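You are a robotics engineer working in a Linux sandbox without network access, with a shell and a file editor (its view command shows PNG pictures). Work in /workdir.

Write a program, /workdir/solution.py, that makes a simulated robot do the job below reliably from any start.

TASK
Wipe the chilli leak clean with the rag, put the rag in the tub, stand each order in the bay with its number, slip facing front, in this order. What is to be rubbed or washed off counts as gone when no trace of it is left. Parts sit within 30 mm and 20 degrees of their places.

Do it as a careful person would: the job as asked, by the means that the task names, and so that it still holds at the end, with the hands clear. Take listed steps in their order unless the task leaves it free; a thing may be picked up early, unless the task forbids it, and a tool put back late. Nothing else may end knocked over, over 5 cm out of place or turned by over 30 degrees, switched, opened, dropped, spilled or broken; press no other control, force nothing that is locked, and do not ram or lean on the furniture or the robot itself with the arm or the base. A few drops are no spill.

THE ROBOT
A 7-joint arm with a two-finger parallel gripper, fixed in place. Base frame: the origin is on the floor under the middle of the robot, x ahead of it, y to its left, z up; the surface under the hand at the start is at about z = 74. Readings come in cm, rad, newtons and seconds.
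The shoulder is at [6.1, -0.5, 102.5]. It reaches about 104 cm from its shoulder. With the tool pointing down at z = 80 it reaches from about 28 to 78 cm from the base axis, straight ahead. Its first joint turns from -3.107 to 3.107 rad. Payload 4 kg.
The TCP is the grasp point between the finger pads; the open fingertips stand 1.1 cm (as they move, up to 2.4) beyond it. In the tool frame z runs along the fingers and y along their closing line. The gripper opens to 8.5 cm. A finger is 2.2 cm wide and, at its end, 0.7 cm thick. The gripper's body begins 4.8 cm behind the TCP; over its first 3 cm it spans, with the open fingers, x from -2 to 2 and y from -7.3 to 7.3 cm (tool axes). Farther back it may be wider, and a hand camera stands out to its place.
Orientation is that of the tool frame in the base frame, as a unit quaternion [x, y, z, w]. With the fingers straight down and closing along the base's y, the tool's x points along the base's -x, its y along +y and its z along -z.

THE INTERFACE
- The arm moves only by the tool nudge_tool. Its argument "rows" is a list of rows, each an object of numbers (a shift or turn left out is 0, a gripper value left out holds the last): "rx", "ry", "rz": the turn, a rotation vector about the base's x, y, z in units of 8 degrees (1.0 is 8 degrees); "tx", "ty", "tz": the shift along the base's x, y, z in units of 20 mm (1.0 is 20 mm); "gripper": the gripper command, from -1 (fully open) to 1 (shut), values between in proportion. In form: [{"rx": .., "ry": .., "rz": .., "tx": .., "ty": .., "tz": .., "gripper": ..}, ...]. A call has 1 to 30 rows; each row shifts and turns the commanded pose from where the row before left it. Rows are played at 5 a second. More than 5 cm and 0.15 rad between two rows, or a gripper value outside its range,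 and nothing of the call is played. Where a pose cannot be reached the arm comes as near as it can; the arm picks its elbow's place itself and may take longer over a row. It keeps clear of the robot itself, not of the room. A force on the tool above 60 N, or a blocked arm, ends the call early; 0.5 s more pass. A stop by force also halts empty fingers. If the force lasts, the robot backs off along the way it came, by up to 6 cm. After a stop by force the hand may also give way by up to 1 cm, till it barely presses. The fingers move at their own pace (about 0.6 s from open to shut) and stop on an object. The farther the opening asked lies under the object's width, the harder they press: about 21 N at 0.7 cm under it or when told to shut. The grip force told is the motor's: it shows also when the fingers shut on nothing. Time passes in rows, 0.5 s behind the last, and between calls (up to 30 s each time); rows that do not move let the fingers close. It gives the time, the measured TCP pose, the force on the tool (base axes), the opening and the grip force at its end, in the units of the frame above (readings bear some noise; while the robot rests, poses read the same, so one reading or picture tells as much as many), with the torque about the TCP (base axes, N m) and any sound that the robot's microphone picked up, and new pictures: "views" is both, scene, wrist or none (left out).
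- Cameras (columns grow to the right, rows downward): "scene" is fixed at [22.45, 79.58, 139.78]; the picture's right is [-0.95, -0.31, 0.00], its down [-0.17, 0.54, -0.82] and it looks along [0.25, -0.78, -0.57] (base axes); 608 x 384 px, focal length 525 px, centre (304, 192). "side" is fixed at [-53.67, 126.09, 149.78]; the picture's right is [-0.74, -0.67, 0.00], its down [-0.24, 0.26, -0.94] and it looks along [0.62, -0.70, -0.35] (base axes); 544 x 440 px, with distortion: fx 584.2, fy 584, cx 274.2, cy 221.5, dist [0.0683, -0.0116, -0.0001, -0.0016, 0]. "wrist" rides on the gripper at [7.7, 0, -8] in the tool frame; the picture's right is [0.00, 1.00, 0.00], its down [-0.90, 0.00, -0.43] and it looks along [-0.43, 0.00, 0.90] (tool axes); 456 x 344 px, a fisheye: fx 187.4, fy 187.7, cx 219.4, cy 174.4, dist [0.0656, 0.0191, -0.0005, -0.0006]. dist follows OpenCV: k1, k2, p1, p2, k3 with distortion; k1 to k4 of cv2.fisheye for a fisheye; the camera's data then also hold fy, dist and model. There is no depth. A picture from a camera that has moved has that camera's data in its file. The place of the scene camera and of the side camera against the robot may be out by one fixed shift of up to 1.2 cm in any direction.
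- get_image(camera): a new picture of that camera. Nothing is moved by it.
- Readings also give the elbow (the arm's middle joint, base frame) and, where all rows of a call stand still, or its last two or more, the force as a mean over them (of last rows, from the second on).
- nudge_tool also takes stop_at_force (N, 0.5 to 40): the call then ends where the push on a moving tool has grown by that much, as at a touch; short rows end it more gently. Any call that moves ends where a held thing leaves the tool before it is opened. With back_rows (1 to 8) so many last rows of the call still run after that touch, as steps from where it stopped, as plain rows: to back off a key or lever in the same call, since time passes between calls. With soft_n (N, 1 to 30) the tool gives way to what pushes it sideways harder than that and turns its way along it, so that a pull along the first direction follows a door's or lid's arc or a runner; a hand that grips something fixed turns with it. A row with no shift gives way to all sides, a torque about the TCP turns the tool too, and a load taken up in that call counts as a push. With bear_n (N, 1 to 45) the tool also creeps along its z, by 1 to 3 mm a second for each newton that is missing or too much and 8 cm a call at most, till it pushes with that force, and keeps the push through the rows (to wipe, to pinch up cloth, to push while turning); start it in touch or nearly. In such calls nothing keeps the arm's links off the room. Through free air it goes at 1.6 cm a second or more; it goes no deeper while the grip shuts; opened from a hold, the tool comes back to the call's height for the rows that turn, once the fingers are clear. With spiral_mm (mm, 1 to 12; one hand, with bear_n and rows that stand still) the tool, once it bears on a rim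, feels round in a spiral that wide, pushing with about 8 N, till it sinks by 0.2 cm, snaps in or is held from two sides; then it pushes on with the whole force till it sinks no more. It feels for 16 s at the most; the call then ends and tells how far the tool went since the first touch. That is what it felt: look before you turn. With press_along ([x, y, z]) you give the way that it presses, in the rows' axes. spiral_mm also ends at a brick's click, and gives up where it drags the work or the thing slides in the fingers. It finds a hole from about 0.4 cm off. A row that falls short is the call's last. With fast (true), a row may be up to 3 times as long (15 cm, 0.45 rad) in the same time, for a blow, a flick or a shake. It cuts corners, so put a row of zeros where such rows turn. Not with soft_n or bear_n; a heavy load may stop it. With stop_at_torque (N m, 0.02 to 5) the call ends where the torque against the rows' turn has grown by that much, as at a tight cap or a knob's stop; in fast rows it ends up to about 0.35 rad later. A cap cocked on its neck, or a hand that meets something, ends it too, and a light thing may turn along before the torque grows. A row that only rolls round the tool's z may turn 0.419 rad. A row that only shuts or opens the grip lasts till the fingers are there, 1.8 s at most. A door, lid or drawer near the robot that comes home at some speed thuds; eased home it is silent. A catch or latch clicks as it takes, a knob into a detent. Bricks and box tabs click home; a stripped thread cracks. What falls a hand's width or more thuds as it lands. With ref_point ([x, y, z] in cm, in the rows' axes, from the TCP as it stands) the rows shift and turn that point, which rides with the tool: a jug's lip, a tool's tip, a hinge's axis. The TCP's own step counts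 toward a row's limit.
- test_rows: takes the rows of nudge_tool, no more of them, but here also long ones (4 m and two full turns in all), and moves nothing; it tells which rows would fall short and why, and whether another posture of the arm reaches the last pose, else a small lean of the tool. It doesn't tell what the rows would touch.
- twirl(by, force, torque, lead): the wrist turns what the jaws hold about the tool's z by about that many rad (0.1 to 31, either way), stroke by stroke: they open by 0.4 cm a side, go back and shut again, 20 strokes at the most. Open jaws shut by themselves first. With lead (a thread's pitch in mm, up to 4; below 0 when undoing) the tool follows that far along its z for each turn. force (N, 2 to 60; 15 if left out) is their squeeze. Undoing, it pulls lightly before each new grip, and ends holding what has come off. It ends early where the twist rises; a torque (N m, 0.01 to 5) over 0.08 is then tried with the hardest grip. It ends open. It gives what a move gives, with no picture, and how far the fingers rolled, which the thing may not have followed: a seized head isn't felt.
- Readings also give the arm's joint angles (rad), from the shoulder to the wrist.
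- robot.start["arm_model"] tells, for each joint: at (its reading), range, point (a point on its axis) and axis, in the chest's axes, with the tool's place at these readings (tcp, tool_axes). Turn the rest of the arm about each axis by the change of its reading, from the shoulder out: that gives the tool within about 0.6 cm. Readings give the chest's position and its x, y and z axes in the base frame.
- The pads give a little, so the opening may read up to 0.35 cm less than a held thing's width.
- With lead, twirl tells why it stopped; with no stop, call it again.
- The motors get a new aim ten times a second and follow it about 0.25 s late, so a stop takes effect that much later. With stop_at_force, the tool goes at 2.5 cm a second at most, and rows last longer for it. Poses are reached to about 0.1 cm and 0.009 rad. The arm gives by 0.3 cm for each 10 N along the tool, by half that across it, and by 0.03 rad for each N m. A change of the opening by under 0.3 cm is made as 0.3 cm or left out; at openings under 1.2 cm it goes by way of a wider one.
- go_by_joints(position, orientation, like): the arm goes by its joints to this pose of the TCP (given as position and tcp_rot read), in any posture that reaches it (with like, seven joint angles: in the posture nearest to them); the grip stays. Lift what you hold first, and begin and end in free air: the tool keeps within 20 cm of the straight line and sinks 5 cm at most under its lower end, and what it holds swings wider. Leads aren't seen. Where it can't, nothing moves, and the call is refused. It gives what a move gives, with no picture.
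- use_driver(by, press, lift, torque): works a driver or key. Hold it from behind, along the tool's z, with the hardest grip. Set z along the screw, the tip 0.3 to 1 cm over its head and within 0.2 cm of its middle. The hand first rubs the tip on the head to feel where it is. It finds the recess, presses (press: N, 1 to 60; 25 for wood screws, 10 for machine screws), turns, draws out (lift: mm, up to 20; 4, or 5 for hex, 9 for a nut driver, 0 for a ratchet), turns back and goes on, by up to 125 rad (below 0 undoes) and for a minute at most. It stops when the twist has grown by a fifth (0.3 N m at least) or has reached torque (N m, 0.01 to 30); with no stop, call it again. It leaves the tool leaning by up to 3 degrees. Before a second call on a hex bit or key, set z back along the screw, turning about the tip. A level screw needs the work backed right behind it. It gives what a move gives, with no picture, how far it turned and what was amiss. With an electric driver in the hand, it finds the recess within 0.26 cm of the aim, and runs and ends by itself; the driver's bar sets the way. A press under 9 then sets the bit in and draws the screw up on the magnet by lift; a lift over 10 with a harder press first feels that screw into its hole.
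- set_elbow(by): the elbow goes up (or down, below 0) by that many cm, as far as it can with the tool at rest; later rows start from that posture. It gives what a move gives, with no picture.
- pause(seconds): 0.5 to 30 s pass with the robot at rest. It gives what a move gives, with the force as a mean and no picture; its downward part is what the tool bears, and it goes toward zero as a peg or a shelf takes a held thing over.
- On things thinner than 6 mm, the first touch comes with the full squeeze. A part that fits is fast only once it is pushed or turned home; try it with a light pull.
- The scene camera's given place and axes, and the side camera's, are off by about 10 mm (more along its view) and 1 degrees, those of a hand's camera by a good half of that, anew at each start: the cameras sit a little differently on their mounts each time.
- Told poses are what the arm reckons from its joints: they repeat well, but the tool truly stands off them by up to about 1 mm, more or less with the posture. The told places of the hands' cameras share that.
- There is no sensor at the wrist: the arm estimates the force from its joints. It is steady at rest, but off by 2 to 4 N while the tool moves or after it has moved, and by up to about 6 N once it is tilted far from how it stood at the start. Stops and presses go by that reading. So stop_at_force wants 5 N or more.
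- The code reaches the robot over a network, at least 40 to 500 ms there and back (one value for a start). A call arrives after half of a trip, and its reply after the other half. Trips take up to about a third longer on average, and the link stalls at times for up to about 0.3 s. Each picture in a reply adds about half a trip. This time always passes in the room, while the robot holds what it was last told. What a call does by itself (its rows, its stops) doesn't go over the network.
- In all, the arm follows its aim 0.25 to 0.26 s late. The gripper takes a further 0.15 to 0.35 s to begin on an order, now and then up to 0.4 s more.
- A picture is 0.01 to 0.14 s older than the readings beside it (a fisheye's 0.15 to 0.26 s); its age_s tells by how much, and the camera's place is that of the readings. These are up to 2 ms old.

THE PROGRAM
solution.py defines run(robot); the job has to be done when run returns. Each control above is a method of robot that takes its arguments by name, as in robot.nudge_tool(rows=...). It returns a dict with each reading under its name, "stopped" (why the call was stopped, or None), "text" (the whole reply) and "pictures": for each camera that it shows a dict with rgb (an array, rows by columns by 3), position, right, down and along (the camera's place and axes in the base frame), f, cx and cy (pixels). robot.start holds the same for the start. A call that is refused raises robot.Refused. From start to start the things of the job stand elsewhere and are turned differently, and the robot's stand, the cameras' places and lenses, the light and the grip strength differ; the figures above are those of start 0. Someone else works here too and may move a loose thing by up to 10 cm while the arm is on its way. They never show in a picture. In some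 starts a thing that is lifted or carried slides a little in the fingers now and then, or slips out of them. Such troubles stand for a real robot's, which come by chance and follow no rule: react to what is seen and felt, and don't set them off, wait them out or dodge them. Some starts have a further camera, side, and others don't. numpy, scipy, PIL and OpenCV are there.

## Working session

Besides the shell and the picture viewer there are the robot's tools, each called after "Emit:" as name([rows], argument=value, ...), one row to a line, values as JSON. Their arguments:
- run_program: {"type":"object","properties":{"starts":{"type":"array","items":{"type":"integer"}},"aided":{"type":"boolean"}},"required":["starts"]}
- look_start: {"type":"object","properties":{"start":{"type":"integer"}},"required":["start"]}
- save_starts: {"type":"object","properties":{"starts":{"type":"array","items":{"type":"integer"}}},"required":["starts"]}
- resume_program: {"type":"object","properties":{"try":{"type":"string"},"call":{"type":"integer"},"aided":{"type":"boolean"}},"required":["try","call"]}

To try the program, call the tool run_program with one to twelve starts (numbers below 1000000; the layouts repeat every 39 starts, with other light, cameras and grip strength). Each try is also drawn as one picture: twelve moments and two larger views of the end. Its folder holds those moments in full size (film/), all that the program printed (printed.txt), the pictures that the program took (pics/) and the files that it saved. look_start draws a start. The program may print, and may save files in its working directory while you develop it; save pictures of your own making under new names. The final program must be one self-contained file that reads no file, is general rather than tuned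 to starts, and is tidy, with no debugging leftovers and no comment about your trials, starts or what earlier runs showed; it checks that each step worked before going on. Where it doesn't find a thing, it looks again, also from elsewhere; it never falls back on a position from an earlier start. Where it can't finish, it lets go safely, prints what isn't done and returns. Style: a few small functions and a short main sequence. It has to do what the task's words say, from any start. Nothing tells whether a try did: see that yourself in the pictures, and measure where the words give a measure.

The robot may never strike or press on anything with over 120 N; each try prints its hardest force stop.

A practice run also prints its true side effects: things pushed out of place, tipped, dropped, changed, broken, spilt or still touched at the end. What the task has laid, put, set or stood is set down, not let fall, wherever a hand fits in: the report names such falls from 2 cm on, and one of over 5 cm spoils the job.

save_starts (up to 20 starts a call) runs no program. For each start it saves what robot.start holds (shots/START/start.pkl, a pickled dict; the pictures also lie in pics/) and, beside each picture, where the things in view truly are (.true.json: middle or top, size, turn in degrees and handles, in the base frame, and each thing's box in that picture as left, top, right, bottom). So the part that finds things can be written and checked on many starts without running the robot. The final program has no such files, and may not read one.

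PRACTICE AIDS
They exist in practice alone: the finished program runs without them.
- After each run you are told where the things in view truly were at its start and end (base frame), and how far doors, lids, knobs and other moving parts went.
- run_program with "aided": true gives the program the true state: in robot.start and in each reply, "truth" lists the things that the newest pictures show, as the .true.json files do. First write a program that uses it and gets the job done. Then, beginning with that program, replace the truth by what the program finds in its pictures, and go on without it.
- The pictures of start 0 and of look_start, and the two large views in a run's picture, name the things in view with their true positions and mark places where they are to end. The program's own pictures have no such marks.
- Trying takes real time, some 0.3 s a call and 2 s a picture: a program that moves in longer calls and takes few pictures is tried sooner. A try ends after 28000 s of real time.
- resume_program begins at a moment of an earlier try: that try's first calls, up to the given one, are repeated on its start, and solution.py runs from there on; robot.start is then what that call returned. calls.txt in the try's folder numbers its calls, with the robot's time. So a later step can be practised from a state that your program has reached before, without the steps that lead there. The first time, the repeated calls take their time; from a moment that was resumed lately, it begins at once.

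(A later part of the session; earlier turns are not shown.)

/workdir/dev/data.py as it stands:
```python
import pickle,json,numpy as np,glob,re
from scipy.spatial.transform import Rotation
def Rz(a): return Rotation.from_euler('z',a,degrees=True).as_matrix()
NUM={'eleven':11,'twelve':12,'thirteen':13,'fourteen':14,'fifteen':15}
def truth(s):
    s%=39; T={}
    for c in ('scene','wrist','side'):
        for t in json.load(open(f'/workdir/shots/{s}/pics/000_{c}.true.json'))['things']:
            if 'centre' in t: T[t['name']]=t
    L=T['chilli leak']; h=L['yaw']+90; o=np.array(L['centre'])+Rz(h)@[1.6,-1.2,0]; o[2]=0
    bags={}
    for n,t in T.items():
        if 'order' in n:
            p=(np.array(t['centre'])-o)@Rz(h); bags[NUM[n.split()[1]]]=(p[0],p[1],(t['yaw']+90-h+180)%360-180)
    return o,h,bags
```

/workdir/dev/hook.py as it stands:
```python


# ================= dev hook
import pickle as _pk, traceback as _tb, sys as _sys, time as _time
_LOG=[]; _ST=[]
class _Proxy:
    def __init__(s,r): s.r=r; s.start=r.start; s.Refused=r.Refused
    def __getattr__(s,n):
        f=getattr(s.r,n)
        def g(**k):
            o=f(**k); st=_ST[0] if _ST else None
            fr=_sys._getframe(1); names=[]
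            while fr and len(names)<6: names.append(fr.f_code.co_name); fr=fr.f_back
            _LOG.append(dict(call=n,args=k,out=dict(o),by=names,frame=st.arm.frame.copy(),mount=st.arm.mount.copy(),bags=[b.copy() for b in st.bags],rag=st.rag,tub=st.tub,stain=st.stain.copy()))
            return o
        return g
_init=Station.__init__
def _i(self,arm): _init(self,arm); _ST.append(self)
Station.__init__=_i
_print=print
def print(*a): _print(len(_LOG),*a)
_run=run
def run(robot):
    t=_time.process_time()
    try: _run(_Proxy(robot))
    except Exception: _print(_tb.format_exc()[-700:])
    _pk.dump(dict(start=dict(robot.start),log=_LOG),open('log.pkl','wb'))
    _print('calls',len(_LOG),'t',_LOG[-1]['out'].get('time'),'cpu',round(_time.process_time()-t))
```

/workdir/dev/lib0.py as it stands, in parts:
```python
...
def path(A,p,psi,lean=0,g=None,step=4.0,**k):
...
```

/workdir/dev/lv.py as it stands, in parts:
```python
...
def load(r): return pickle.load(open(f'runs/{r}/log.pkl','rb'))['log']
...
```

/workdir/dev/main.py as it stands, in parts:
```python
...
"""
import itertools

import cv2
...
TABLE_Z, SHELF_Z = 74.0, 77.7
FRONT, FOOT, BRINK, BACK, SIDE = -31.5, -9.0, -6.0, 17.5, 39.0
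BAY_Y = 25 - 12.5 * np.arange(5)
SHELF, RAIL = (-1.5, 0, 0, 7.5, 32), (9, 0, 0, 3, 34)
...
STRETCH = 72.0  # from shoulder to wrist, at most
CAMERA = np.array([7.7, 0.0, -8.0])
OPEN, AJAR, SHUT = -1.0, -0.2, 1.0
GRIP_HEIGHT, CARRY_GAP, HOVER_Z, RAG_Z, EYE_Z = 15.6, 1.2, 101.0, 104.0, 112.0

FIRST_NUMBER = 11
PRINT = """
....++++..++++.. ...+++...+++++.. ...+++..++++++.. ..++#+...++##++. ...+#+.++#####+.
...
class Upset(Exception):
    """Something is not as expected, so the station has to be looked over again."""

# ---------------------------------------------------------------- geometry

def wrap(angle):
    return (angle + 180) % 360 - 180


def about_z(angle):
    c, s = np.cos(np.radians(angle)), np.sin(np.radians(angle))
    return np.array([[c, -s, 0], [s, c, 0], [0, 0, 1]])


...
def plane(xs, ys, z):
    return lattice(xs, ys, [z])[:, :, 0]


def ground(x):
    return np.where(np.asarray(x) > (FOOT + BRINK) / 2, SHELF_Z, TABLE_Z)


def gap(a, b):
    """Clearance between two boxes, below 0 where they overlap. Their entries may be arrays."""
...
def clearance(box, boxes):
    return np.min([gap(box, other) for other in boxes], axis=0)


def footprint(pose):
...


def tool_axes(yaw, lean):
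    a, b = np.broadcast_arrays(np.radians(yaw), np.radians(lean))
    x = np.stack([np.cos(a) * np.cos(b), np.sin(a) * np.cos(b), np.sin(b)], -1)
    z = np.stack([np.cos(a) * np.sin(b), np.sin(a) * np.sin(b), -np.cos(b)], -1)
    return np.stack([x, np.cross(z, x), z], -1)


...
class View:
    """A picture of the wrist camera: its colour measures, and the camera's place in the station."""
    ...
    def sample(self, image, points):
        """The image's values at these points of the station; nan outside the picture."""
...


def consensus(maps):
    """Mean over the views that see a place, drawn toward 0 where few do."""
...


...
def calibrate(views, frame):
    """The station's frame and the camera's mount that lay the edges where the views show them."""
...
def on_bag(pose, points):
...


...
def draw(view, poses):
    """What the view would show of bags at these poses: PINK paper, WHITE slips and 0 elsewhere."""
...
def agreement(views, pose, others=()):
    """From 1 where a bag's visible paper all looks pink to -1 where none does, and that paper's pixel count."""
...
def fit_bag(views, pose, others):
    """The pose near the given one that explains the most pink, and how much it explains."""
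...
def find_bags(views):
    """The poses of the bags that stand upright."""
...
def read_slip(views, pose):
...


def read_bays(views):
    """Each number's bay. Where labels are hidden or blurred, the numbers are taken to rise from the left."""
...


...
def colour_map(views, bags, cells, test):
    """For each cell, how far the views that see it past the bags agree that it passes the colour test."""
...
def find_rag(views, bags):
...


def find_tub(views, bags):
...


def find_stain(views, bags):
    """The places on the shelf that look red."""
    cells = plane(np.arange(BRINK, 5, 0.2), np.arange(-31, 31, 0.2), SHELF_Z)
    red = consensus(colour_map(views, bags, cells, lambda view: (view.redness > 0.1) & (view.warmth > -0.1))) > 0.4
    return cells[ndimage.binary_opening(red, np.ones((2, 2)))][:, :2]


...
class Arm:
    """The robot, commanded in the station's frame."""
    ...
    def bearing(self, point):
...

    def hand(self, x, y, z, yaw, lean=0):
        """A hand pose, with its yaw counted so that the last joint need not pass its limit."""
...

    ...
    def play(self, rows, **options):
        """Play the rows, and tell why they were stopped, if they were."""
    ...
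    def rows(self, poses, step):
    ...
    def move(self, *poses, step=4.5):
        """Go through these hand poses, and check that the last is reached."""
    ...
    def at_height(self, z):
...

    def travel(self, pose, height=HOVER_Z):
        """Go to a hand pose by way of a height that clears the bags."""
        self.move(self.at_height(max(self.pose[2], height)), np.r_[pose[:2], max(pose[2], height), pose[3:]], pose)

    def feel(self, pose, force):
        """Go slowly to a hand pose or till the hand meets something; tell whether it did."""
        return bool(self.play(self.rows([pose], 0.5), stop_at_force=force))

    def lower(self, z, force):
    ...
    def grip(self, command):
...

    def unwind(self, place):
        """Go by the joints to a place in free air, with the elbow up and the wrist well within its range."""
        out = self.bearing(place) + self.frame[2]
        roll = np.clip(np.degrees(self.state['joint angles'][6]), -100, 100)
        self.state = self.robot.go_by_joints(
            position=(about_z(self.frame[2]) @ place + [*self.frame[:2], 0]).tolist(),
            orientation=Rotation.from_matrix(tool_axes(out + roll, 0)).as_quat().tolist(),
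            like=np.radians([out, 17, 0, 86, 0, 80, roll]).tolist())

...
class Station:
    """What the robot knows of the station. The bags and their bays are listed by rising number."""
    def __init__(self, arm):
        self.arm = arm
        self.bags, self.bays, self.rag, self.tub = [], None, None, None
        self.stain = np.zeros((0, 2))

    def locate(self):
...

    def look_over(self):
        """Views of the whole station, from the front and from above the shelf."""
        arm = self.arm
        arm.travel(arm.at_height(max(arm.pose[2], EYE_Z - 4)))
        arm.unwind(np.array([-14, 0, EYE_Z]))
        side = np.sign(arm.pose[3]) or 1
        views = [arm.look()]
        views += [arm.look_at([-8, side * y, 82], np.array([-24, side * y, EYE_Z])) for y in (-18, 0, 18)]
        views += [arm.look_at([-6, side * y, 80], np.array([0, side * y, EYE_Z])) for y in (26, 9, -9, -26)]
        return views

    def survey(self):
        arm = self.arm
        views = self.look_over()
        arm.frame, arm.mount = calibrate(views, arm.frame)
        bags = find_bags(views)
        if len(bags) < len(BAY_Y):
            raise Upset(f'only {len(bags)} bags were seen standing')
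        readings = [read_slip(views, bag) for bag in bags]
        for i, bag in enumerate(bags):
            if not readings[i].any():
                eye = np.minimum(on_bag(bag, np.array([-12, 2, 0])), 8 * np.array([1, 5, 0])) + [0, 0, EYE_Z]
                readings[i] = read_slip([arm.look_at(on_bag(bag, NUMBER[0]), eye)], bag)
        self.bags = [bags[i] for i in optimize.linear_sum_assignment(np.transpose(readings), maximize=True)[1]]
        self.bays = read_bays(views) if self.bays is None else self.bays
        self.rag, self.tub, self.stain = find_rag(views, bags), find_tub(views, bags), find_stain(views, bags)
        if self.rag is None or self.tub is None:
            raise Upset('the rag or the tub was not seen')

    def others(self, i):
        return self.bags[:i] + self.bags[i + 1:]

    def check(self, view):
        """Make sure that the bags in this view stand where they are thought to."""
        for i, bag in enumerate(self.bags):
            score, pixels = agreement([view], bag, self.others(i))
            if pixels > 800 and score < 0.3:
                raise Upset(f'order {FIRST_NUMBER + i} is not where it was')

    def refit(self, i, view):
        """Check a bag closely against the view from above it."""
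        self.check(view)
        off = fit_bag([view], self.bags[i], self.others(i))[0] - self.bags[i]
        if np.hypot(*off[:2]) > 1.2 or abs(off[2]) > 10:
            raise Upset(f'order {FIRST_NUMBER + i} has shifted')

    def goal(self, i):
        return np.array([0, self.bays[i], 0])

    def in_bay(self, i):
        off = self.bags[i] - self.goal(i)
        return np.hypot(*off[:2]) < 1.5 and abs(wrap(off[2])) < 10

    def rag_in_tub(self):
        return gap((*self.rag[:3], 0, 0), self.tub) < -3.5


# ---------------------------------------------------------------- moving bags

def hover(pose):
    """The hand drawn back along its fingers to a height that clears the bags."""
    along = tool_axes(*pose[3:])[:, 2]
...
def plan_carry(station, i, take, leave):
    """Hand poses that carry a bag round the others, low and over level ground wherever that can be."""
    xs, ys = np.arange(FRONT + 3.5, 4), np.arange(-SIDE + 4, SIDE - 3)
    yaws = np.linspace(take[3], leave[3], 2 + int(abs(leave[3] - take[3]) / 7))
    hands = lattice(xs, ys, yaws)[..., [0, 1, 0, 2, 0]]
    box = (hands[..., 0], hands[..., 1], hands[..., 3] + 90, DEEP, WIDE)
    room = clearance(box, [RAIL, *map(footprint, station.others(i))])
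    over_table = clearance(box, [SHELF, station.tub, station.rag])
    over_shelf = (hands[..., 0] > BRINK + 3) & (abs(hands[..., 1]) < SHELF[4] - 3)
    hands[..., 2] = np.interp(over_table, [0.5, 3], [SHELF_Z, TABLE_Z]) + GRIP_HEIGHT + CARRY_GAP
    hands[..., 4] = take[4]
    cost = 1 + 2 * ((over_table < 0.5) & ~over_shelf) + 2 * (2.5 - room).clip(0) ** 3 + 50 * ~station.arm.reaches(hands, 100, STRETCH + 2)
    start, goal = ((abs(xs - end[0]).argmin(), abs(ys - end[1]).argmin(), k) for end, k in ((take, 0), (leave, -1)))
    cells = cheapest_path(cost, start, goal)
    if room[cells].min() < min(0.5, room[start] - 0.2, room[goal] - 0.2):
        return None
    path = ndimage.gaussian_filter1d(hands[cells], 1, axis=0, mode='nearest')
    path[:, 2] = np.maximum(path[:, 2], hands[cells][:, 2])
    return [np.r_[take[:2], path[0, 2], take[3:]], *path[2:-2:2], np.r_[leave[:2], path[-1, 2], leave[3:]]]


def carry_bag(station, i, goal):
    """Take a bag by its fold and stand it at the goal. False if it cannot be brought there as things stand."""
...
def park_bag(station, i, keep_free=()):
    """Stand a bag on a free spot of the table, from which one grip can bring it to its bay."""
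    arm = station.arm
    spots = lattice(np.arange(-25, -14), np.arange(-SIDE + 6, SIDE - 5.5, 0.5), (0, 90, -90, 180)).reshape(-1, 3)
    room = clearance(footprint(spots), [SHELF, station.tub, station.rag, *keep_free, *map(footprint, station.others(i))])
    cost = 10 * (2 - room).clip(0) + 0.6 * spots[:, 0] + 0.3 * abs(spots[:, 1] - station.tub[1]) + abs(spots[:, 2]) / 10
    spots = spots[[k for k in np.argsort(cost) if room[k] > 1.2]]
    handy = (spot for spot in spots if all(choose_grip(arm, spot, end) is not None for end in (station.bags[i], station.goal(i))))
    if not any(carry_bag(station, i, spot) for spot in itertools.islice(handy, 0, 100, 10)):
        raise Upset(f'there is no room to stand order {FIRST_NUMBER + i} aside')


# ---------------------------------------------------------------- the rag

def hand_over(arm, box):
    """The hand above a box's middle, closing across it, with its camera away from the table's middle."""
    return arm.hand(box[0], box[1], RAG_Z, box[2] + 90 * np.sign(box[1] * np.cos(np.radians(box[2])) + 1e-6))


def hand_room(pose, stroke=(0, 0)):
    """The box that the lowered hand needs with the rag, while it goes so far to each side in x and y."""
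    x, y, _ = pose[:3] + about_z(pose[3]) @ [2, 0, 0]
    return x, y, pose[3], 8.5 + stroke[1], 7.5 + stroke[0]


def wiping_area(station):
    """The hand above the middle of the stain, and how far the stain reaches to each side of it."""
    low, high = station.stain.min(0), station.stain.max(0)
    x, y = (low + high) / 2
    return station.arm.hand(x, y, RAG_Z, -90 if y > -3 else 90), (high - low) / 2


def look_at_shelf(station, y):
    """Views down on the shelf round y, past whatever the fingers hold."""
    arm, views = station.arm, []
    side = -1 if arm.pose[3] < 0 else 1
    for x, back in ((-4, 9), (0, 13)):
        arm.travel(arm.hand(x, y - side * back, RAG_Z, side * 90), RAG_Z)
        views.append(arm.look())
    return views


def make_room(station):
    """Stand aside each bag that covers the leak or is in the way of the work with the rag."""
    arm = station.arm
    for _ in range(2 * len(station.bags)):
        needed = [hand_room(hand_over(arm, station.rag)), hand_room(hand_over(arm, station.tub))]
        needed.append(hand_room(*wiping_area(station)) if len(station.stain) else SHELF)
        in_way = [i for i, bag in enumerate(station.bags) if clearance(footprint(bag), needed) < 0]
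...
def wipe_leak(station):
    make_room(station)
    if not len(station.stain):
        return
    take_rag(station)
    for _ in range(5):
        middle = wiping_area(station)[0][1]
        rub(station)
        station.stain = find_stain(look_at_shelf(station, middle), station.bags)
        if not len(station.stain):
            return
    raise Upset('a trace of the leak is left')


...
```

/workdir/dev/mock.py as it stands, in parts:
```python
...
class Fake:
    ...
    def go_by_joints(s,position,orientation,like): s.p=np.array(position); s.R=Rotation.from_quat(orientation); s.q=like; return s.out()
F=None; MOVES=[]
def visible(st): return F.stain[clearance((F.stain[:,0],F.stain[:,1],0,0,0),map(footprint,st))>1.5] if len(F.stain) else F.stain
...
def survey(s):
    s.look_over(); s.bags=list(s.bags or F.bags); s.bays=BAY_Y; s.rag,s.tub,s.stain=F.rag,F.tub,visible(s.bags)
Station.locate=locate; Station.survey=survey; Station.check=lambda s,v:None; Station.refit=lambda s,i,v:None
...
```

View /tmp/o.png

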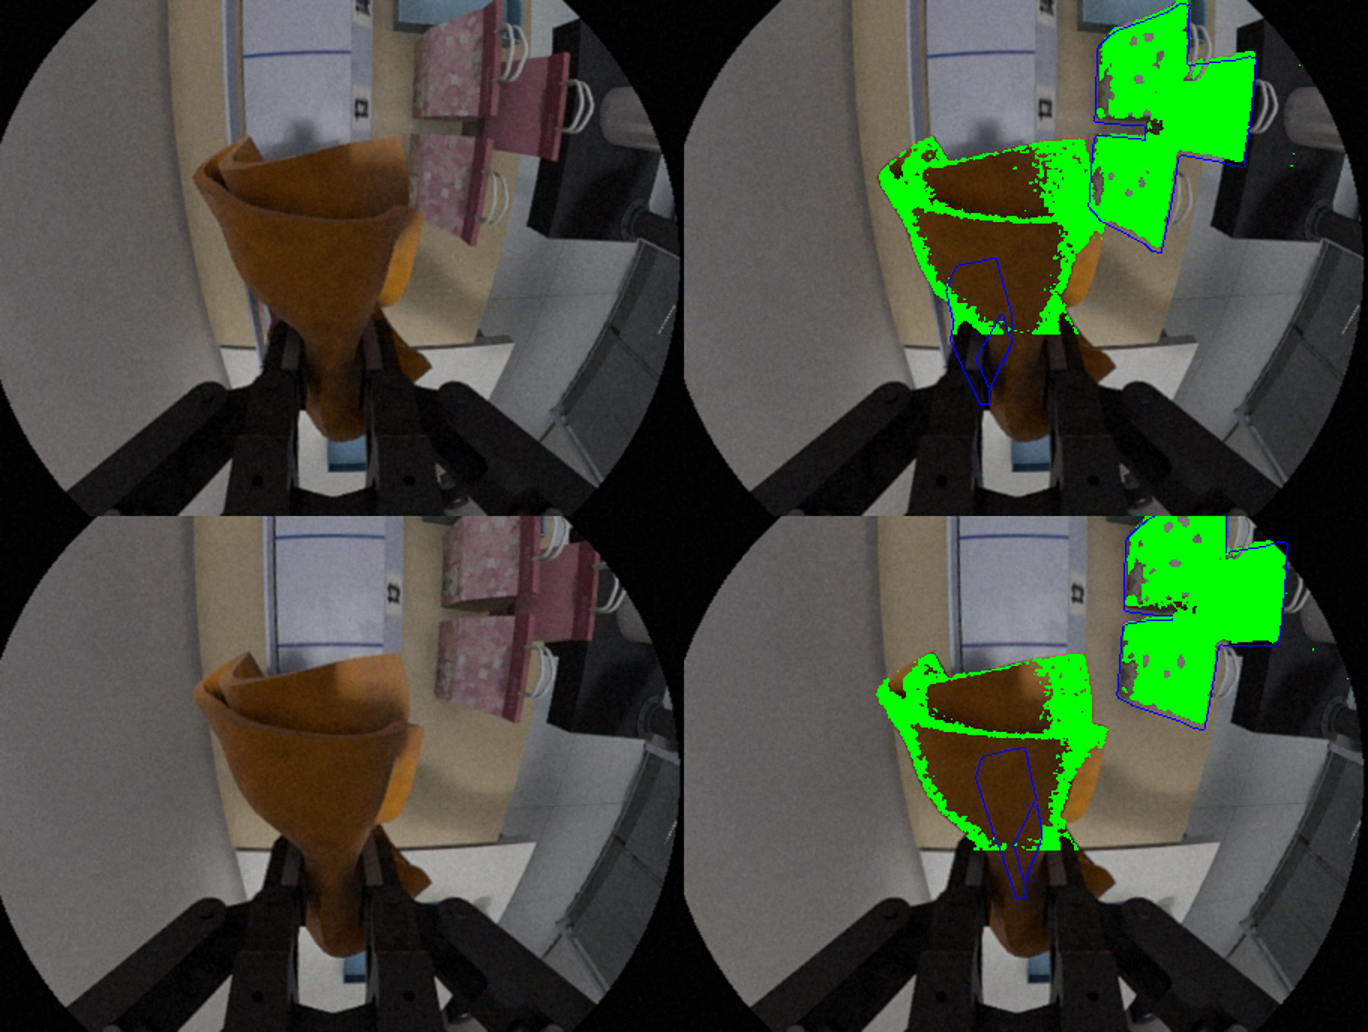

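```bash
cd /workdir; python3 dev/lv.py 009_start5 0 65 | cut -c1-150; python3 - <<'E'
import sys; sys.path.insert(0,'dev')
from data import *
for s in range(39):
    o,h,b=truth(s); sh=(np.array([6,0,0])-o)@Rz(h); print(s,np.round(sh[:2]),round(h),end=' | ')
E
```

```text
0 move<locate<<module> 3 [ 43.3   6.8 114.  180.    0. ] q -0.6 0.3 -1.2 1.4 0.3 1.6 2.6 w 8.51 F [ 1 -1  0]  
2 move<travel<look_over<survey 4 [-12.7   1.8 114.  180.    0.1] q -0.6 0.3 -1.2 1.4 0.3 1.6 2.6 w 8.51 F [ 1 -1  0]  
3 unwind<look_over<survey 0 [-14.    0.  112.  108.2   0.1] q 0.0 0.1 -0.1 1.5 0.0 1.5 1.7 w 8.51 F [ 2 -1  0]  
5 move<travel<look_at<look_over<surv 10 [-22.2 -24.8 103.4 104.8   4.8] q -0.5 0.1 0.2 1.7 -0.1 1.3 2.6 w 8.51 F [ 1 -2  1]  
7 move<travel<look_at<look_over<surv 8 [-20.1  -6.7 104.  119.8   0.1] q -0.1 0.0 -0.1 1.9 0.0 1.3 2.1 w 8.51 F [ 2 -1  1]  
9 move<travel<look_at<look_over<surv 8 [-20.1  11.4 104.  120.1   0.3] q 0.2 0.1 -0.3 1.8 0.0 1.3 1.6 w 8.51 F [ 0 -1  1]  
11 move<travel<look_at<look_over<surv 9 [  1.4  20.8 102.2 105.   14.8] q 0.2 0.7 -0.2 1.0 -0.1 1.4 1.5 w 8.51 F [ 1 -1  1]  
13 move<travel<look_at<look_over<surv 7 [  1.3   3.8 102.3 104.8  14.7] q -0.1 0.6 -0.2 1.2 -0.1 1.4 1.8 w 8.51 F [1 0 0]  
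15 move<travel<look_at<look_over<surv 7 [  1.4 -14.2 102.2 105.1  15.2] q -0.4 0.6 -0.2 1.1 -0.1 1.6 2.1 w 8.51 F [ 0 -1  1]  
17 move<travel<look_at<look_over<surv 7 [  1.4 -31.2 102.3 105.1  15.2] q -0.6 0.9 -0.1 0.6 -0.1 1.8 2.3 w 8.51 F [1 0 0]  
19 grip<carry_bag<park_bag<make_room 2 [  0.5 -32.2 102.3 105.1  15.2] q -0.6 0.9 -0.1 0.6 -0.1 1.8 2.3 w 5.11 F [1 0 0]  
20 move<travel<carry_bag<park_bag 10 [ -1.1  -0.9 101.   98.5  -0.1] q 0.0 0.5 -0.1 1.3 0.1 1.3 1.6 w 5.11 F [ 0 -1  1]  
22 feel<carry_bag<park_bag<make_room 16 [-1.  -0.9 93.3 98.5 -0. ] q 0.0 0.6 -0.1 1.5 0.1 1.1 1.6 w 5.11 F [ 1 -2  1]  
23 grip<carry_bag<park_bag<make_room 2 [-1.  -0.9 93.2 98.1 -0. ] q 0.0 0.6 -0.1 1.5 0.1 1.1 1.6 w 0.87 F [1 0 1]   14[-1.1 -1.9 86.8  8. ]
24 move<carry_bag<park_bag<make_room 3 [-1.1 -0.9 94.5 98.6 -0. ] q 0.0 0.5 -0.1 1.5 0.1 1.1 1.6 w 1.01 F [ 1 -2 -2]   14[-1.  -0.9 87.5  9. ]
25 move<carry_bag<park_bag<make_room 14 [-24.9  -3.   92.1  90.    0.2] q -0.0 0.1 -0.1 2.2 0.0 0.8 1.4 w 0.97 F [ 1  0 -1]   14[-24.9  -3.   85.1   0
26 feel<lower<carry_bag<park_bag 6 [-24.9  -3.   90.6  90.    0. ] q -0.0 0.1 -0.2 2.3 0.0 0.8 1.4 w 0.97 F [ 1 -1 -1] in row 5: the force on the tool
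27 grip<carry_bag<park_bag<make_room 2 [-24.9  -3.   90.6  90.    0. ] q -0.0 0.1 -0.2 2.3 0.0 0.8 1.4 w 5.11 F [ 1 -1  2]   14[-24.8  -2.1  83.1   0.
28 move<carry_bag<park_bag<make_room 7 [-25.   -3.  101.1  90.    0. ] q -0.0 -0.1 -0.1 2.0 -0.0 1.2 1.5 w 5.11 F [ 1 -1  0]  
30 grip<let_go 2 [-25.1  -3.  101.   90.    0. ] q -0.0 -0.1 -0.1 2.0 -0.0 1.2 1.5 w 5.11 F [ 1 -1  0]  
31 let_go<<module> 2 [-25.1  -3.1 104.   90.    0. ] q -0.0 -0.1 -0.1 2.0 -0.0 1.3 1.5 w 5.11 F [ 1 -1  0]  
32 move<travel<look_over<survey 4 [-25.1  -3.1 108.   90.    0.2] q -0.0 -0.1 -0.1 1.9 -0.0 1.4 1.5 w 5.11 F [0 0 1]  
33 unwind<look_over<survey 0 [-14.    0.  112.   94.6  -0.1] q 0.1 0.1 -0.0 1.5 0.0 1.5 1.5 w 5.11 F [ 0 -1  0]  
35 move<travel<look_at<look_over<surv 10 [-22.2 -24.8 103.4 105.    5.2] q -0.4 0.2 0.3 1.7 -0.1 1.3 2.5 w 5.11 F [ 0 -1  1]  
37 move<travel<look_at<look_over<surv 8 [-20.2  -6.6 104.1 119.9  -0.3] q -0.1 0.0 -0.0 1.9 0.0 1.3 2.1 w 5.11 F [ 1 -2  0]  
39 move<travel<look_at<look_over<surv 22 [-24.7  18.  100.9   0.3  40.2] q -0.5 -0.2 -1.6 2.2 0.6 0.7 -1.5 w 5.11 F [ 2 -2  0]  
41 move<travel<look_at<look_over<surv 9 [ -7.7  26.  104.   -0.1  -0.3] q -2.2 -0.7 -2.4 1.1 -0.4 1.6 -0.3 w 5.11 F [0 0 0]  
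43 move<travel<look_at<look_over<surv 7 [ -7.8   9.  104.   -0.4   0.1] q -2.3 -0.5 -2.3 1.4 -0.3 1.4 0.0 w 5.11 F [1 0 1]  
45 move<travel<look_at<look_over<surv 7 [ -7.7  -9.  104.    0.4   0.1] q -2.7 -0.4 -2.3 1.5 -0.3 1.4 0.4 w 5.11 F [ 2 -2  0]  
47 move<travel<look_at<look_over<surv 7 [ -7.7 -26.1 104.   -0.2   0.1] q -3.0 -0.6 -2.1 1.3 -0.5 1.5 0.9 w 5.11 F [1 0 0]  
49 grip<carry_bag<park_bag<make_room 2 [ -6.8 -25.2 104.   -0.1   0.1] q -3.0 -0.6 -2.1 1.3 -0.5 1.5 0.9 w 5.11 F [1 0 0]  
50 move<travel<carry_bag<park_bag 18 [ -0.5  11.9 101.  100.3  -0.3] q -2.5 -0.6 -2.5 1.2 -0.3 1.4 1.7 w 5.11 F [ 2 -1  2]  
52 feel<carry_bag<park_bag<make_room 16 [ -0.5  11.9  93.3 100.5   0.2] q -2.5 -0.7 -2.5 1.4 -0.4 1.2 1.8 w 5.11 F [0 0 2]  
53 grip<carry_bag<park_bag<make_room 2 [ -0.5  11.9  93.3 100.4   0.1] q -2.5 -0.7 -2.5 1.4 -0.4 1.2 1.8 w 0.76 F [ 0 -1  1]  
54 move<carry_bag<park_bag<make_room 3 [ -0.5  12.   94.5 100.    0.2] q -2.5 -0.7 -2.5 1.4 -0.4 1.2 1.7 w 0.76 F [ 1  0 -2]   15[-0.5 11.9 88.  10.2]
55 move<carry_bag<park_bag<make_room 15 [-17.1  -4.   92.7  90.   -0.3] q -2.5 -0.3 -2.3 2.0 -0.3 0.9 1.9 w 0.76 F [ 1  0 -2]   15[-17.1  -4.2  86.2  
56 feel<lower<carry_bag<park_bag 8 [-17.   -4.   89.6  90.   -0.3] q -2.5 -0.4 -2.3 2.1 -0.3 0.8 2.0 w 0.76 F [ 0 -1 -1] in row 8: the force on the to
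57 grip<carry_bag<park_bag<make_room 2 [-17.   -4.   89.6  90.   -0.2] q -2.5 -0.4 -2.3 2.1 -0.3 0.8 2.0 w 5.07 F [ 0 -1  1]  
58 move<carry_bag<park_bag<make_room 7 [-17.1  -3.9 101.1  90.   -0.2] q -2.4 -0.2 -2.2 1.9 -0.1 1.2 1.8 w 5.07 F [ 2 -1  0]  
60 grip<carry_bag<park_bag<make_room 2 [-17.1  -3.9 101.   90.   -0.2] q -2.4 -0.2 -2.2 1.9 -0.1 1.2 1.8 w 5.07 F [ 2 -1  0]  
61 move<travel<carry_bag<park_bag 8 [  1.1 -14.  101.   91.8   0.5] q -2.9 -0.6 -2.3 1.2 -0.5 1.5 2.2 w 5.07 F [ 0 -1  0]  
63 feel<carry_bag<park_bag<make_room 16 [  1.1 -13.8  93.3  91.8   0.1] q -2.9 -0.7 -2.3 1.4 -0.5 1.3 2.2 w 5.07 F [1 0 1]  
64 grip<carry_bag<park_bag<make_room 2 [  1.  -13.8  93.3  91.8  -0.3] q -2.9 -0.7 -2.3 1.4 -0.5 1.3 2.2 w 0.72 F [ 1 -1  2]  
65 move<carry_bag<park_bag<make_room 3 [  1.  -13.8  94.6  91.8   0.2] q -2.9 -0.7 -2.3 1.4 -0.5 1.3 2.2 w 0.72 F [ 1  0 -1]   11[  1.1 -14.   88.    
0 [-55. -10.] 0 | 1 [-65.   5.] 0 | 2 [-55.   5.] 0 | 3 [-65.   0.] 0 | 4 [-60. -15.] 0 | 5 [-50.  -5.] 0 | 6 [-55.   0.] 0 | 7 [-55.  -5.] 0 | 8 [-65.   0.] 0 | 9 [-55. -15.] 0 | 10 [-50. -15.] 0 | 11 [-52.  -6.] -45 | 12 [-55.   5.] 0 | 13 [-65.   0.] 0 | 14 [-60. -10.] 0 | 15 [-57.  -1.] -45 | 16 [-55.   0.] 0 | 17 [-55.   0.] 0 | 18 [-55. -10.] 0 | 19 [-55.   0.] 0 | 20 [-55. -10.] 0 | 21 [-60. -10.] 0 | 22 [-55.  -5.] 0 | 23 [-60. -15.] 0 | 24 [-65.   5.] 0 | 25 [-60.   0.] 0 | 26 [-52.  -1.] -45 | 27 [-50.   5.] 0 | 28 [-55. -15.] 0 | 29 [-55.   0.] 0 | 30 [-50.  -5.] 0 | 31 [-60. -10.] 0 | 32 [-50.   0.] 0 | 33 [-60. -10.] 0 | 34 [-52.  -1.] -45 | 35 [-50.  -5.] 0 | 36 [-55. -10.] 0 | 37 [-52.   4.] -45 | 38 [-65. -10.] 0 | 
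```

```bash
cd /workdir; cat > /tmp/a.py <<'E'
import sys; sys.path.insert(0,'dev')
from lv import *
from PIL import Image
L=load('009_start5')
ims=[]
for i in (29,59):
    e=L[i]; p=e['out']['pictures']['wrist']; v=View(p,e['frame'],e['mount'])
    im=p['rgb'].copy(); 
    ims.append(im)
    m=v.pink>0; im2=im.copy(); im2[m]=(0,255,0); d=draw(v,e['bags']); im2[cv2.Canny(d*100,10,20)>0]=(0,0,255); ims.append(im2)
    B=e['bags']; print([np.round(agreement([v],b,B[:k]+B[k+1:]),2).tolist() for k,b in enumerate(B)],B)
    # stain colours
e=L[59]; v=View(e['out']['pictures']['wrist'],e['frame'],e['mount'])
e=L[44]; v=View(e['out']['pictures']['wrist'],e['frame'],e['mount'])
P=np.c_[L[59]['stain'],np.full(len(L[59]['stain']),SHELF_Z)][None]
print(np.nanpercentile(v.sample(v.redness,P),[5,50,95])*100,np.nanpercentile(v.sample(v.warmth,P),[5,50,95])*100)
Image.fromarray(np.vstack([np.hstack(ims[:2]),np.hstack(ims[2:])])).resize((1368,1032)).save('/tmp/o.png')
E
python3 /tmp/a.py
```

```text
[[0.56, 1755.0], [-0.5, 1.0], [0.1, 814.0], [0.07, 2284.0], [0.58, 3984.0]] [array([  0.9, -14. ,   2. ]), array([ -1.4, -26.8, 127.8]), array([ 0.3, 23.9, 12.7]), array([-25.,  -3.,   0.]), array([-0.7, 11.9,  9.7])]
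[[0.66, 2005.0], [0.52, 14.0], [0.57, 355.0], [0.88, 3407.0], [0.54, 2254.0]] [array([  1. , -13.9,   1.8]), array([ -1.2, -26.8, 128.5]), array([ 0.5, 23.8, 12.4]), array([-24.2,  -1.1,   0.5]), array([-17.,  -4.,   0.])]
[-0.3 14.5 42.1] [-10.3  11.8  55.2]
```

View /tmp/o.png

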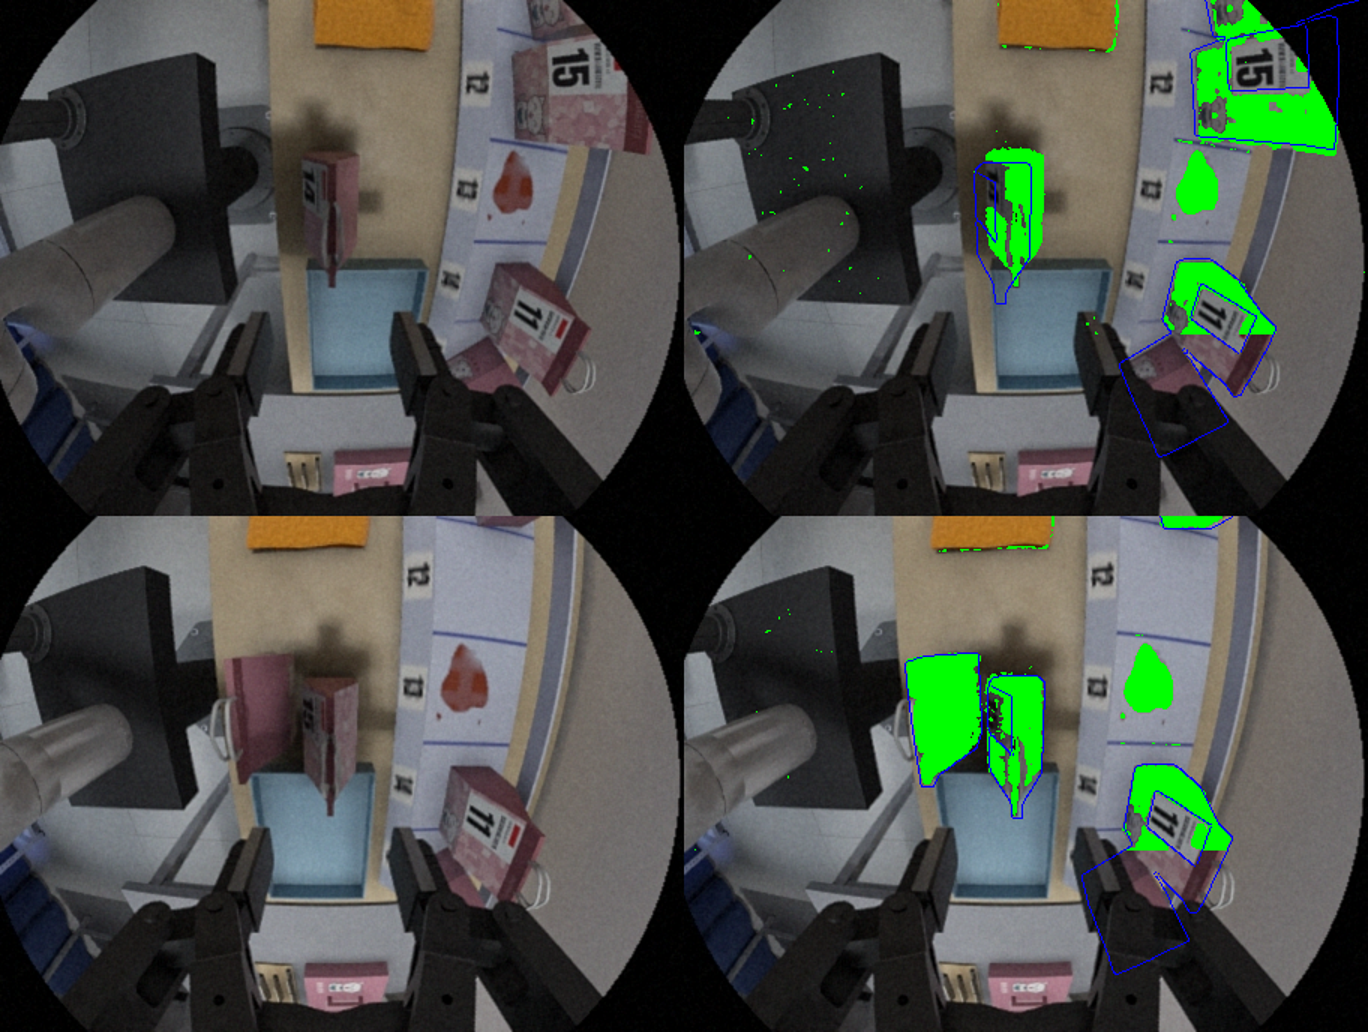

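```bash
cd /workdir; cp dev/main.py dev/main_v1.py; cat > /tmp/ed.py <<'E'
import re
s=open('dev/main.py').read()
def rep(a,b,new):
    global s
    i=s.index(a); j=s.index(b,i) if b else len(s)
    s=s[:i]+new+s[j:]
def sub(a,new):
    global s
    assert s.count(a)==1,(a,s.count(a)); s=s.replace(a,new)
sub("CAMERA = np.array([7.7, 0.0, -8.0])\n","")
sub("GRIP_HEIGHT, CARRY_GAP, HOVER_Z, RAG_Z, EYE_Z = 15.6, 1.2, 101.0, 104.0, 112.0","GRIP_HEIGHT, CARRY_GAP, HOVER_Z, HIGH_Z, TOP_Z = 15.6, 1.0, 101.0, 104.0, 112.0")
s=s.replace('RAG_Z','HIGH_Z')
rep("def find_stain(","# ------",'''def stained(view):
    """Where the view shows red; nan on and round the rag, if that hangs from the fingers."""
    blobs = ndimage.label(view.warmth > 0.7)[0]
    held = np.isin(blobs, blobs[int(view.picture['cy']) + 48]) & (blobs > 0)
    return np.where(ndimage.binary_dilation(held, iterations=8), np.nan, (view.redness > 0.1) & (view.warmth > -0.1))


def find_stain(views, bags):
    """The places on the shelf that look red."""
    cells = plane(np.arange(BRINK, 5, 0.2), np.arange(-31, 31, 0.2), SHELF_Z)
    red = consensus(colour_map(views, bags, cells, stained)) > 0.4
    return cells[ndimage.binary_opening(red, np.ones((2, 2)))][:, :2]


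''')
rep("    def travel(","    def feel(",'''    def rise(self, z):
        self.play(self.rows([self.at_height(max(self.pose[2], z))], 3))

    def travel(self, pose):
        """Go to a hand pose above the bags, first setting the arm straight if its elbow has wandered."""
        joints = self.state['joint angles']
        if (joints[1] < -0.25 or abs(joints[2]) > 0.8) and not self.holding:
            self.unwind()
        self.move(self.at_height(max(self.pose[2], pose[2])), np.r_[pose[:2], max(self.pose[2], pose[2]), pose[3:]], pose)

''')
rep("    def unwind(","# ------",'''    def unwind(self, place=(-14, 0, TOP_Z)):
        """Go by the joints to a place in free air, with the elbow up and the wrist well within its range."""
        self.rise(TOP_Z - 4)
        out = self.bearing(place) + self.frame[2]
        roll = np.clip(np.degrees(self.state['joint angles'][6]), -100, 100)
        self.state = self.robot.go_by_joints(
            position=(about_z(self.frame[2]) @ place + [*self.frame[:2], 0]).tolist(),
            orientation=Rotation.from_matrix(tool_axes(out + roll, 0)).as_quat().tolist(),
            like=np.radians([out, 17, 0, 86, 0, 80, roll]).tolist())

    def look(self):
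        return View(self.robot.get_image(camera='wrist')['pictures']['wrist'], self.frame, self.mount)

    def look_from(self, x, y, yaw):
        """A view from above the bags, with the hand as near to this place and yaw as is easy for the arm."""
        pose = self.hand(np.clip(x, -22, 4), y, HIGH_Z, yaw)
        pose[3] = np.clip(pose[3], self.bearing(pose) - 140, self.bearing(pose) + 140)
        self.travel(pose)
        return self.look()


''')
sub("        self.stain = np.zeros((0, 2))\n","        self.stain, self.wiped = np.zeros((0, 2)), False\n        self.spots = {}  # where bags were stood aside\n")
rep("    def look_over(","    def others(",'''    def look_over(self):
        """Views of the whole station, from the front and from above the shelf."""
        arm = self.arm
        arm.unwind()
        side = np.sign(arm.pose[3]) or 1
        views = [arm.look()]
        views += [arm.look_from(-19, side * y, side * 115) for y in (-25, -7, 11)]
        return views + [arm.look_from(-8, side * y, 0) for y in (26, 9, -9, -26)]

    def number(self, bags, views):
        """The bags by rising number: by their slips, or else by who stood there at the last look."""
        scores = np.array([read_slip(views, bag) for bag in bags])
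        for i, known in enumerate(self.bags):
            apart = np.linalg.norm(np.array(bags)[:, :2] - known[:2], axis=1)
            scores[:, i] += 0.5 * (apart < 2.5)
        for i, bag in enumerate(bags):
            if not scores[i].any() and (not self.bags or (scores.max(1) == 0).sum() > 1):
                scores[i] = read_slip([self.arm.look_from(*on_bag(bag, np.array([-4, 0, 0]))[:2], bag[2] + 180)], bag)
        if (scores.max(1) == 0).sum() > 1:
            raise Upset('the slips could not be read')
        return [bags[i] for i in optimize.linear_sum_assignment(scores.T, maximize=True)[1]]

    def survey(self):
        arm = self.arm
        views = self.look_over()
        arm.frame, arm.mount = calibrate(views, arm.frame)
        bags = find_bags(views)
        if len(bags) < len(BAY_Y):
            raise Upset(f'only {len(bags)} bags were seen standing')
        self.bags = self.number(bags, views)
        self.bays = read_bays(views) if self.bays is None else self.bays
        self.rag, self.tub = find_rag(views, bags), find_tub(views, bags)
        if self.rag is None or self.tub is None:
            raise Upset('the rag or the tub was not seen')

''')
sub("if pixels > 800 and score < 0.3:","if pixels > 1200 and score < 0:")
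rep("    def refit(","# ------",'''    def refit(self, i, view):
        """Check a bag closely against the view from above it."""
        if not near(fit_bag([view], self.bags[i], self.others(i))[0], self.bags[i], 1.2, 10):
            raise Upset(f'order {FIRST_NUMBER + i} has shifted')
        self.check(view)

    def goal(self, i):
        return np.array([0, self.bays[i], 0])

    def astray(self):
        return [i for i, bag in enumerate(self.bags) if not near(bag, self.goal(i), 1.5, 10)]

    def rag_in_tub(self):
        return None not in (self.rag, self.tub) and gap((*self.rag[:3], 0, 0), self.tub) < -3.5

    def to_do(self):
        done = {'wiping the leak': self.wiped, 'putting the rag in the tub': self.rag_in_tub(),
                'standing the orders in their bays': self.bags and not self.astray()}
        return [step for step in done if not done[step]]


''')
sub("def tool_axes(",'''def near(a, b, apart, turned):
    return np.hypot(*(a - b)[:2]) < apart and abs(wrap(a[2] - b[2])) < turned


def tool_axes(''')
sub("np.interp(over_table, [0.5, 3], [SHELF_Z, TABLE_Z]) + GRIP_HEIGHT + CARRY_GAP","np.interp(over_table, [0, 1.2], [SHELF_Z, TABLE_Z]) + GRIP_HEIGHT + CARRY_GAP")
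sub("cost = 1 + 2 * ((over_table < 0.5) & ~over_shelf)","cost = 1 + np.interp(over_table, [1, 2.5], [2, 0]) * ~over_shelf")
sub("path[:, 2] = np.maximum(path[:, 2], hands[cells][:, 2])","path[:, 2] = ndimage.maximum_filter1d(hands[cells][:, 2], 3)")
rep("    if not any(carry_bag(station, i, spot) for spot",None,'''    if not any(carry_bag(station, i, spot) for spot in itertools.islice(handy, 0, 100, 10)):
        raise Upset(f'there is no room to stand order {FIRST_NUMBER + i} aside')
    station.spots[i] = station.bags[i]


# ---------------------------------------------------------------- the rag

def hand_over(arm, box):
    """The hand above a box's middle, closing across it, with its camera away from the table's middle."""
    yaws = box[2] + np.array([90, -90] if box[4] > 1.25 * box[3] else [90, -90, 0, 180])
    return arm.hand(box[0], box[1], HIGH_Z, yaws[abs(wrap(yaws - np.copysign(80, box[1]))).argmin()])


def hand_room(pose, stroke=(0, 0)):
    """The box that the lowered hand needs with the rag, while it goes so far to each side in x and y."""
    x, y, _ = pose[:3] + about_z(pose[3]) @ [2, 0, 0]
    return x, y, pose[3], 8.5 + stroke[1], 7.5 + stroke[0]


def wiping_area(station):
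    """The hand above the middle of the stain, and how far the stain reaches to each side of it."""
    low, high = station.stain.min(0), station.stain.max(0)
    x, y = (low + high) / 2
    return station.arm.hand(x, y, HIGH_Z, -90 if y > -3 else 90), (high - low) / 2


def look_for_stain(station, y):
    """The stain that shows round y, seen past whatever the fingers hold."""
    side = np.copysign(1, station.arm.pose[3])
    views = [station.arm.look_from(x, y - side * back, side * 90) for x, back in ((-5, 13), (-2, 18))]
    for view in views:
        station.check(view)
    stain = find_stain(views, station.bags)
    return stain[abs(stain[:, 1] - y) < 10]


def make_room(station):
    """Stand aside each bag that covers the leak or is in the way of the work with the rag."""
    arm = station.arm
    for _ in range(3 * len(station.bags)):
        needed = [hand_room(hand_over(arm, station.rag)), hand_room(hand_over(arm, station.tub))]
        if not station.wiped:
            needed.append(hand_room(*wiping_area(station)) if len(station.stain) else SHELF)
        in_way = [i for i, bag in enumerate(station.bags) if clearance(footprint(bag), needed) < 0]
        if not in_way:
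            return
        strayed = [i for i, bag in enumerate(station.bags)
                   if ground(bag[0]) == TABLE_Z and not (i in station.spots and near(bag, station.spots[i], 2.5, 15))]
        i = min(strayed or in_way, key=lambda i: abs(station.bags[i][1] - needed[-1][1]))
        was = station.bags[i]
        park_bag(station, i, needed)
        if not station.wiped:
            middle = wiping_area(station)[0][1] if len(station.stain) else was[1]
            station.stain = np.vstack([station.stain, look_for_stain(station, middle)])
    raise Upset('no room could be made for the work with the rag')


def take_rag(station):
    make_room(station)
    arm = station.arm
    arm.grip(OPEN)
    arm.travel(hand_over(arm, station.rag))
    view = arm.look()
    station.check(view)
    seen = find_rag([view], station.bags)
    if seen is None or np.hypot(*np.subtract(seen[:2], station.rag[:2])) > 2:
        raise Upset('the rag is not where it was')
    arm.move(arm.at_height(ground(seen[0]) + 9))
    arm.lower(ground(seen[0]), force=6)
    arm.play([{'gripper': float(g)} for g in np.r_[[OPEN] * 3, np.linspace(OPEN, SHUT, 8), [SHUT] * 3]], bear_n=12)
    arm.move(arm.at_height(arm.pose[2] + 6), step=1)
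    arm.move(arm.at_height(HIGH_Z), step=3)
    if not arm.holding:
        raise Upset('the rag was not gripped')


def lay_rag(station, box):
    """Set the rag down in the middle of a box, and see where it lies."""
    arm = station.arm
    arm.travel(hand_over(arm, box))
    arm.move(arm.at_height(ground(box[0]) + 11), step=3)
    if not arm.lower(ground(box[0]) + 2.5, force=5) or not arm.holding:
        raise Upset('the rag slipped')
    arm.grip(OPEN)
    arm.move(arm.at_height(HIGH_Z), step=3)
    station.rag = find_rag([arm.look()], station.bags)


def rub(station):
    """Rub the rag to and fro over the stain, line by line."""
    arm = station.arm
    above, reach = wiping_area(station)
    if clearance(hand_room(above, reach), map(footprint, station.bags)) < 0:
        raise Upset('a bag stands too near the stain')
    xs = np.linspace(-1, 1, 2 + int(reach[0] / 1.5)) * max(reach[0] - 1.5, 0.5) + above[0]
    ends = above[1] + np.array([1, -1, 1]) * max(reach[1] - 1, 3)
    arm.travel(above)
    arm.move(arm.at_height(SHELF_Z + 9), step=3)
    if not arm.lower(SHELF_Z + 2.5, force=6) or not arm.holding:
        raise Upset('the rag slipped')
    strokes = [np.r_[x, y, arm.pose[2], above[3:]] for x in np.clip(xs, BRINK + 1.5, 0.8) for y in ends]
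    stopped = arm.play([{}] * 3 + arm.rows(strokes + [np.r_[above[:2], strokes[0][2:]]], 1.5), bear_n=10)
    arm.move(arm.at_height(arm.pose[2] + 4), step=1)
    arm.move(arm.at_height(HIGH_Z), step=3)
    if stopped or not arm.holding:
        raise Upset(stopped or 'the rag slipped')


# ---------------------------------------------------------------- the job

def wipe_leak(station):
    """Rub till no trace shows, and once more for what is too faint to show."""
    take_rag(station)
    for _ in range(6):
        rub(station)
        traces = look_for_stain(station, wiping_area(station)[0][1])
        if not len(traces):
            rub(station)
            station.wiped = True
            return
        station.stain = np.vstack([station.stain, traces])
    raise Upset('a trace of the leak is left')


def stow_rag(station):
    if not station.arm.holding:
        take_rag(station)
    lay_rag(station, station.tub)
    if not station.rag_in_tub():
        raise Upset('the rag is not in the tub')


def sort_bags(station):
    """Carry each bag to its bay as soon as that is free, those on the shelf first."""
    for _ in range(3 * len(station.bags)):
        astray = sorted(station.astray(), key=lambda i: -ground(station.bags[i][0]))
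        if not astray:
            return
        ready = [i for i in astray if clearance(footprint(station.goal(i)), map(footprint, station.others(i))) > 1]
        if not any(carry_bag(station, i, station.goal(i)) for i in ready):
            park_bag(station, (ready or astray)[0])


def let_go(station):
    """Set down whatever is held, the rag where it was taken from, and lift the open hand clear."""
    arm = station.arm
    if arm.holding and arm.pose[2] > HOVER_Z:
        with contextlib.suppress(Upset):
            lay_rag(station, station.rag)
    if arm.holding:
        arm.lower(TABLE_Z + 2.5, force=5)
    arm.grip(AJAR)
    arm.rise(HIGH_Z)


def run(robot):
    station = Station(Arm(robot))
    for _ in range(ROUNDS):
        try:
            if not station.bags:
                station.locate()
            station.survey()
            if not station.to_do():
                return
            if not station.wiped:
                wipe_leak(station)
            if station.arm.holding or not station.rag_in_tub():
                stow_rag(station)
            sort_bags(station)
        except (Upset, robot.Refused) as upset:
            print(f'Looking again: {upset}')
            let_go(station)
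    print('Not done:', ', '.join(station.to_do()) or 'the last check')
''')
sub("import itertools\n","import contextlib\nimport itertools\n")
sub("FIRST_NUMBER = 11\n","ROUNDS = 14  # how often the job is taken up again after an upset\nFIRST_NUMBER = 11\n")
sub("            if not station.bags:\n                station.locate()\n","            if not station.arm.frame.any():\n                station.locate()\n")
open('dev/main.py','w').write(s)
m=open('dev/mock.py').read()
m=m.replace("s.rag,s.tub,s.stain=F.rag,F.tub,visible(s.bags)","s.rag,s.tub=F.rag,F.tub")
open('dev/mock.py','w').write(m)
E
python3 /tmp/ed.py && grep -n "EYE_Z\|look_at\|in_bay" dev/main.py; python3 dev/mock.py 0 3 5 11 | cut -c1-420
```

```text
0 8 t289 14>(-25,-3.5) 11>90 l0 r2.2|15>(-25,8.0) 93>90 l0 r1.9|11>(-17,-4.0) 94>90 l0 r2.4|13>(0,0.0) 91>90 l0 r2.3|12>(0,12.5) -27>-90 l0 r2.0|11>(0,25.0) 90>90 l0 r2.4|14>(0,-12.5) 90>90 l0 r1.9|15>(0,-25.0) 90>90 l0 r1.8 42 1
3 8 t303 14>(-25,-3.5) 58>-90 l0 r1.9|11>(-25,8.0) -26>90 l0 r1.8|15>(-17,-4.0) 95>90 l0 r2.4|12>(0,12.5) -95>-90 l10 r2.8|13>(0,0.0) 101>-90 l10 r2.0|11>(0,25.0) 90>90 l10 r1.9|14>(0,-12.5) -90>-90 l0 r2.0|15>(0,-25.0) -90>-90 l10 r1.8 42 1
5 8 t304 14>(-25,-3.5) 97>90 l0 r2.4|15>(-25,8.0) 99>90 l0 r1.9|11>(-17,-4.0) -89>-90 l0 r2.2|12>(0,12.5) 38>-90 l0 r1.2|13>(0,0.0) 102>90 l0 r1.2|11>(0,25.0) 90>90 l0 r2.4|14>(0,-12.5) -90>-90 l0 r1.9|15>(0,-25.0) 90>90 l0 r1.8 42 1
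11 8 t291 14>(-25,-3.5) 86>90 l0 r1.6|11>(-25,8.0) 89>90 l0 r1.5|15>(-17,-4.0) 100>90 l0 r2.0|12>(0,12.5) 83>90 l0 r2.3|13>(0,0.0) 11>-90 l0 r1.7|11>(0,25.0) 90>90 l0 r1.9|14>(0,-12.5) -90>-90 l0 r2.0|15>(0,-25.0) -90>-90 l0 r1.8 42 1
```

```bash
cd /workdir; python3 - <<'E'
s=open('dev/main.py').read()
s=s.replace("""    low, high = station.stain.min(0), station.stain.max(0)
""","""    if not len(station.stain):
        raise Upset('the leak was not found')
    low, high = station.stain.min(0), station.stain.max(0)
""")
s=s.replace("print(f'Looking again: {upset}')","print(f'Looking again: {upset}')")
open('dev/main.py','w').write(s)
E
cat dev/main.py dev/hook.py > solution.py
```

```text
(no output)
```

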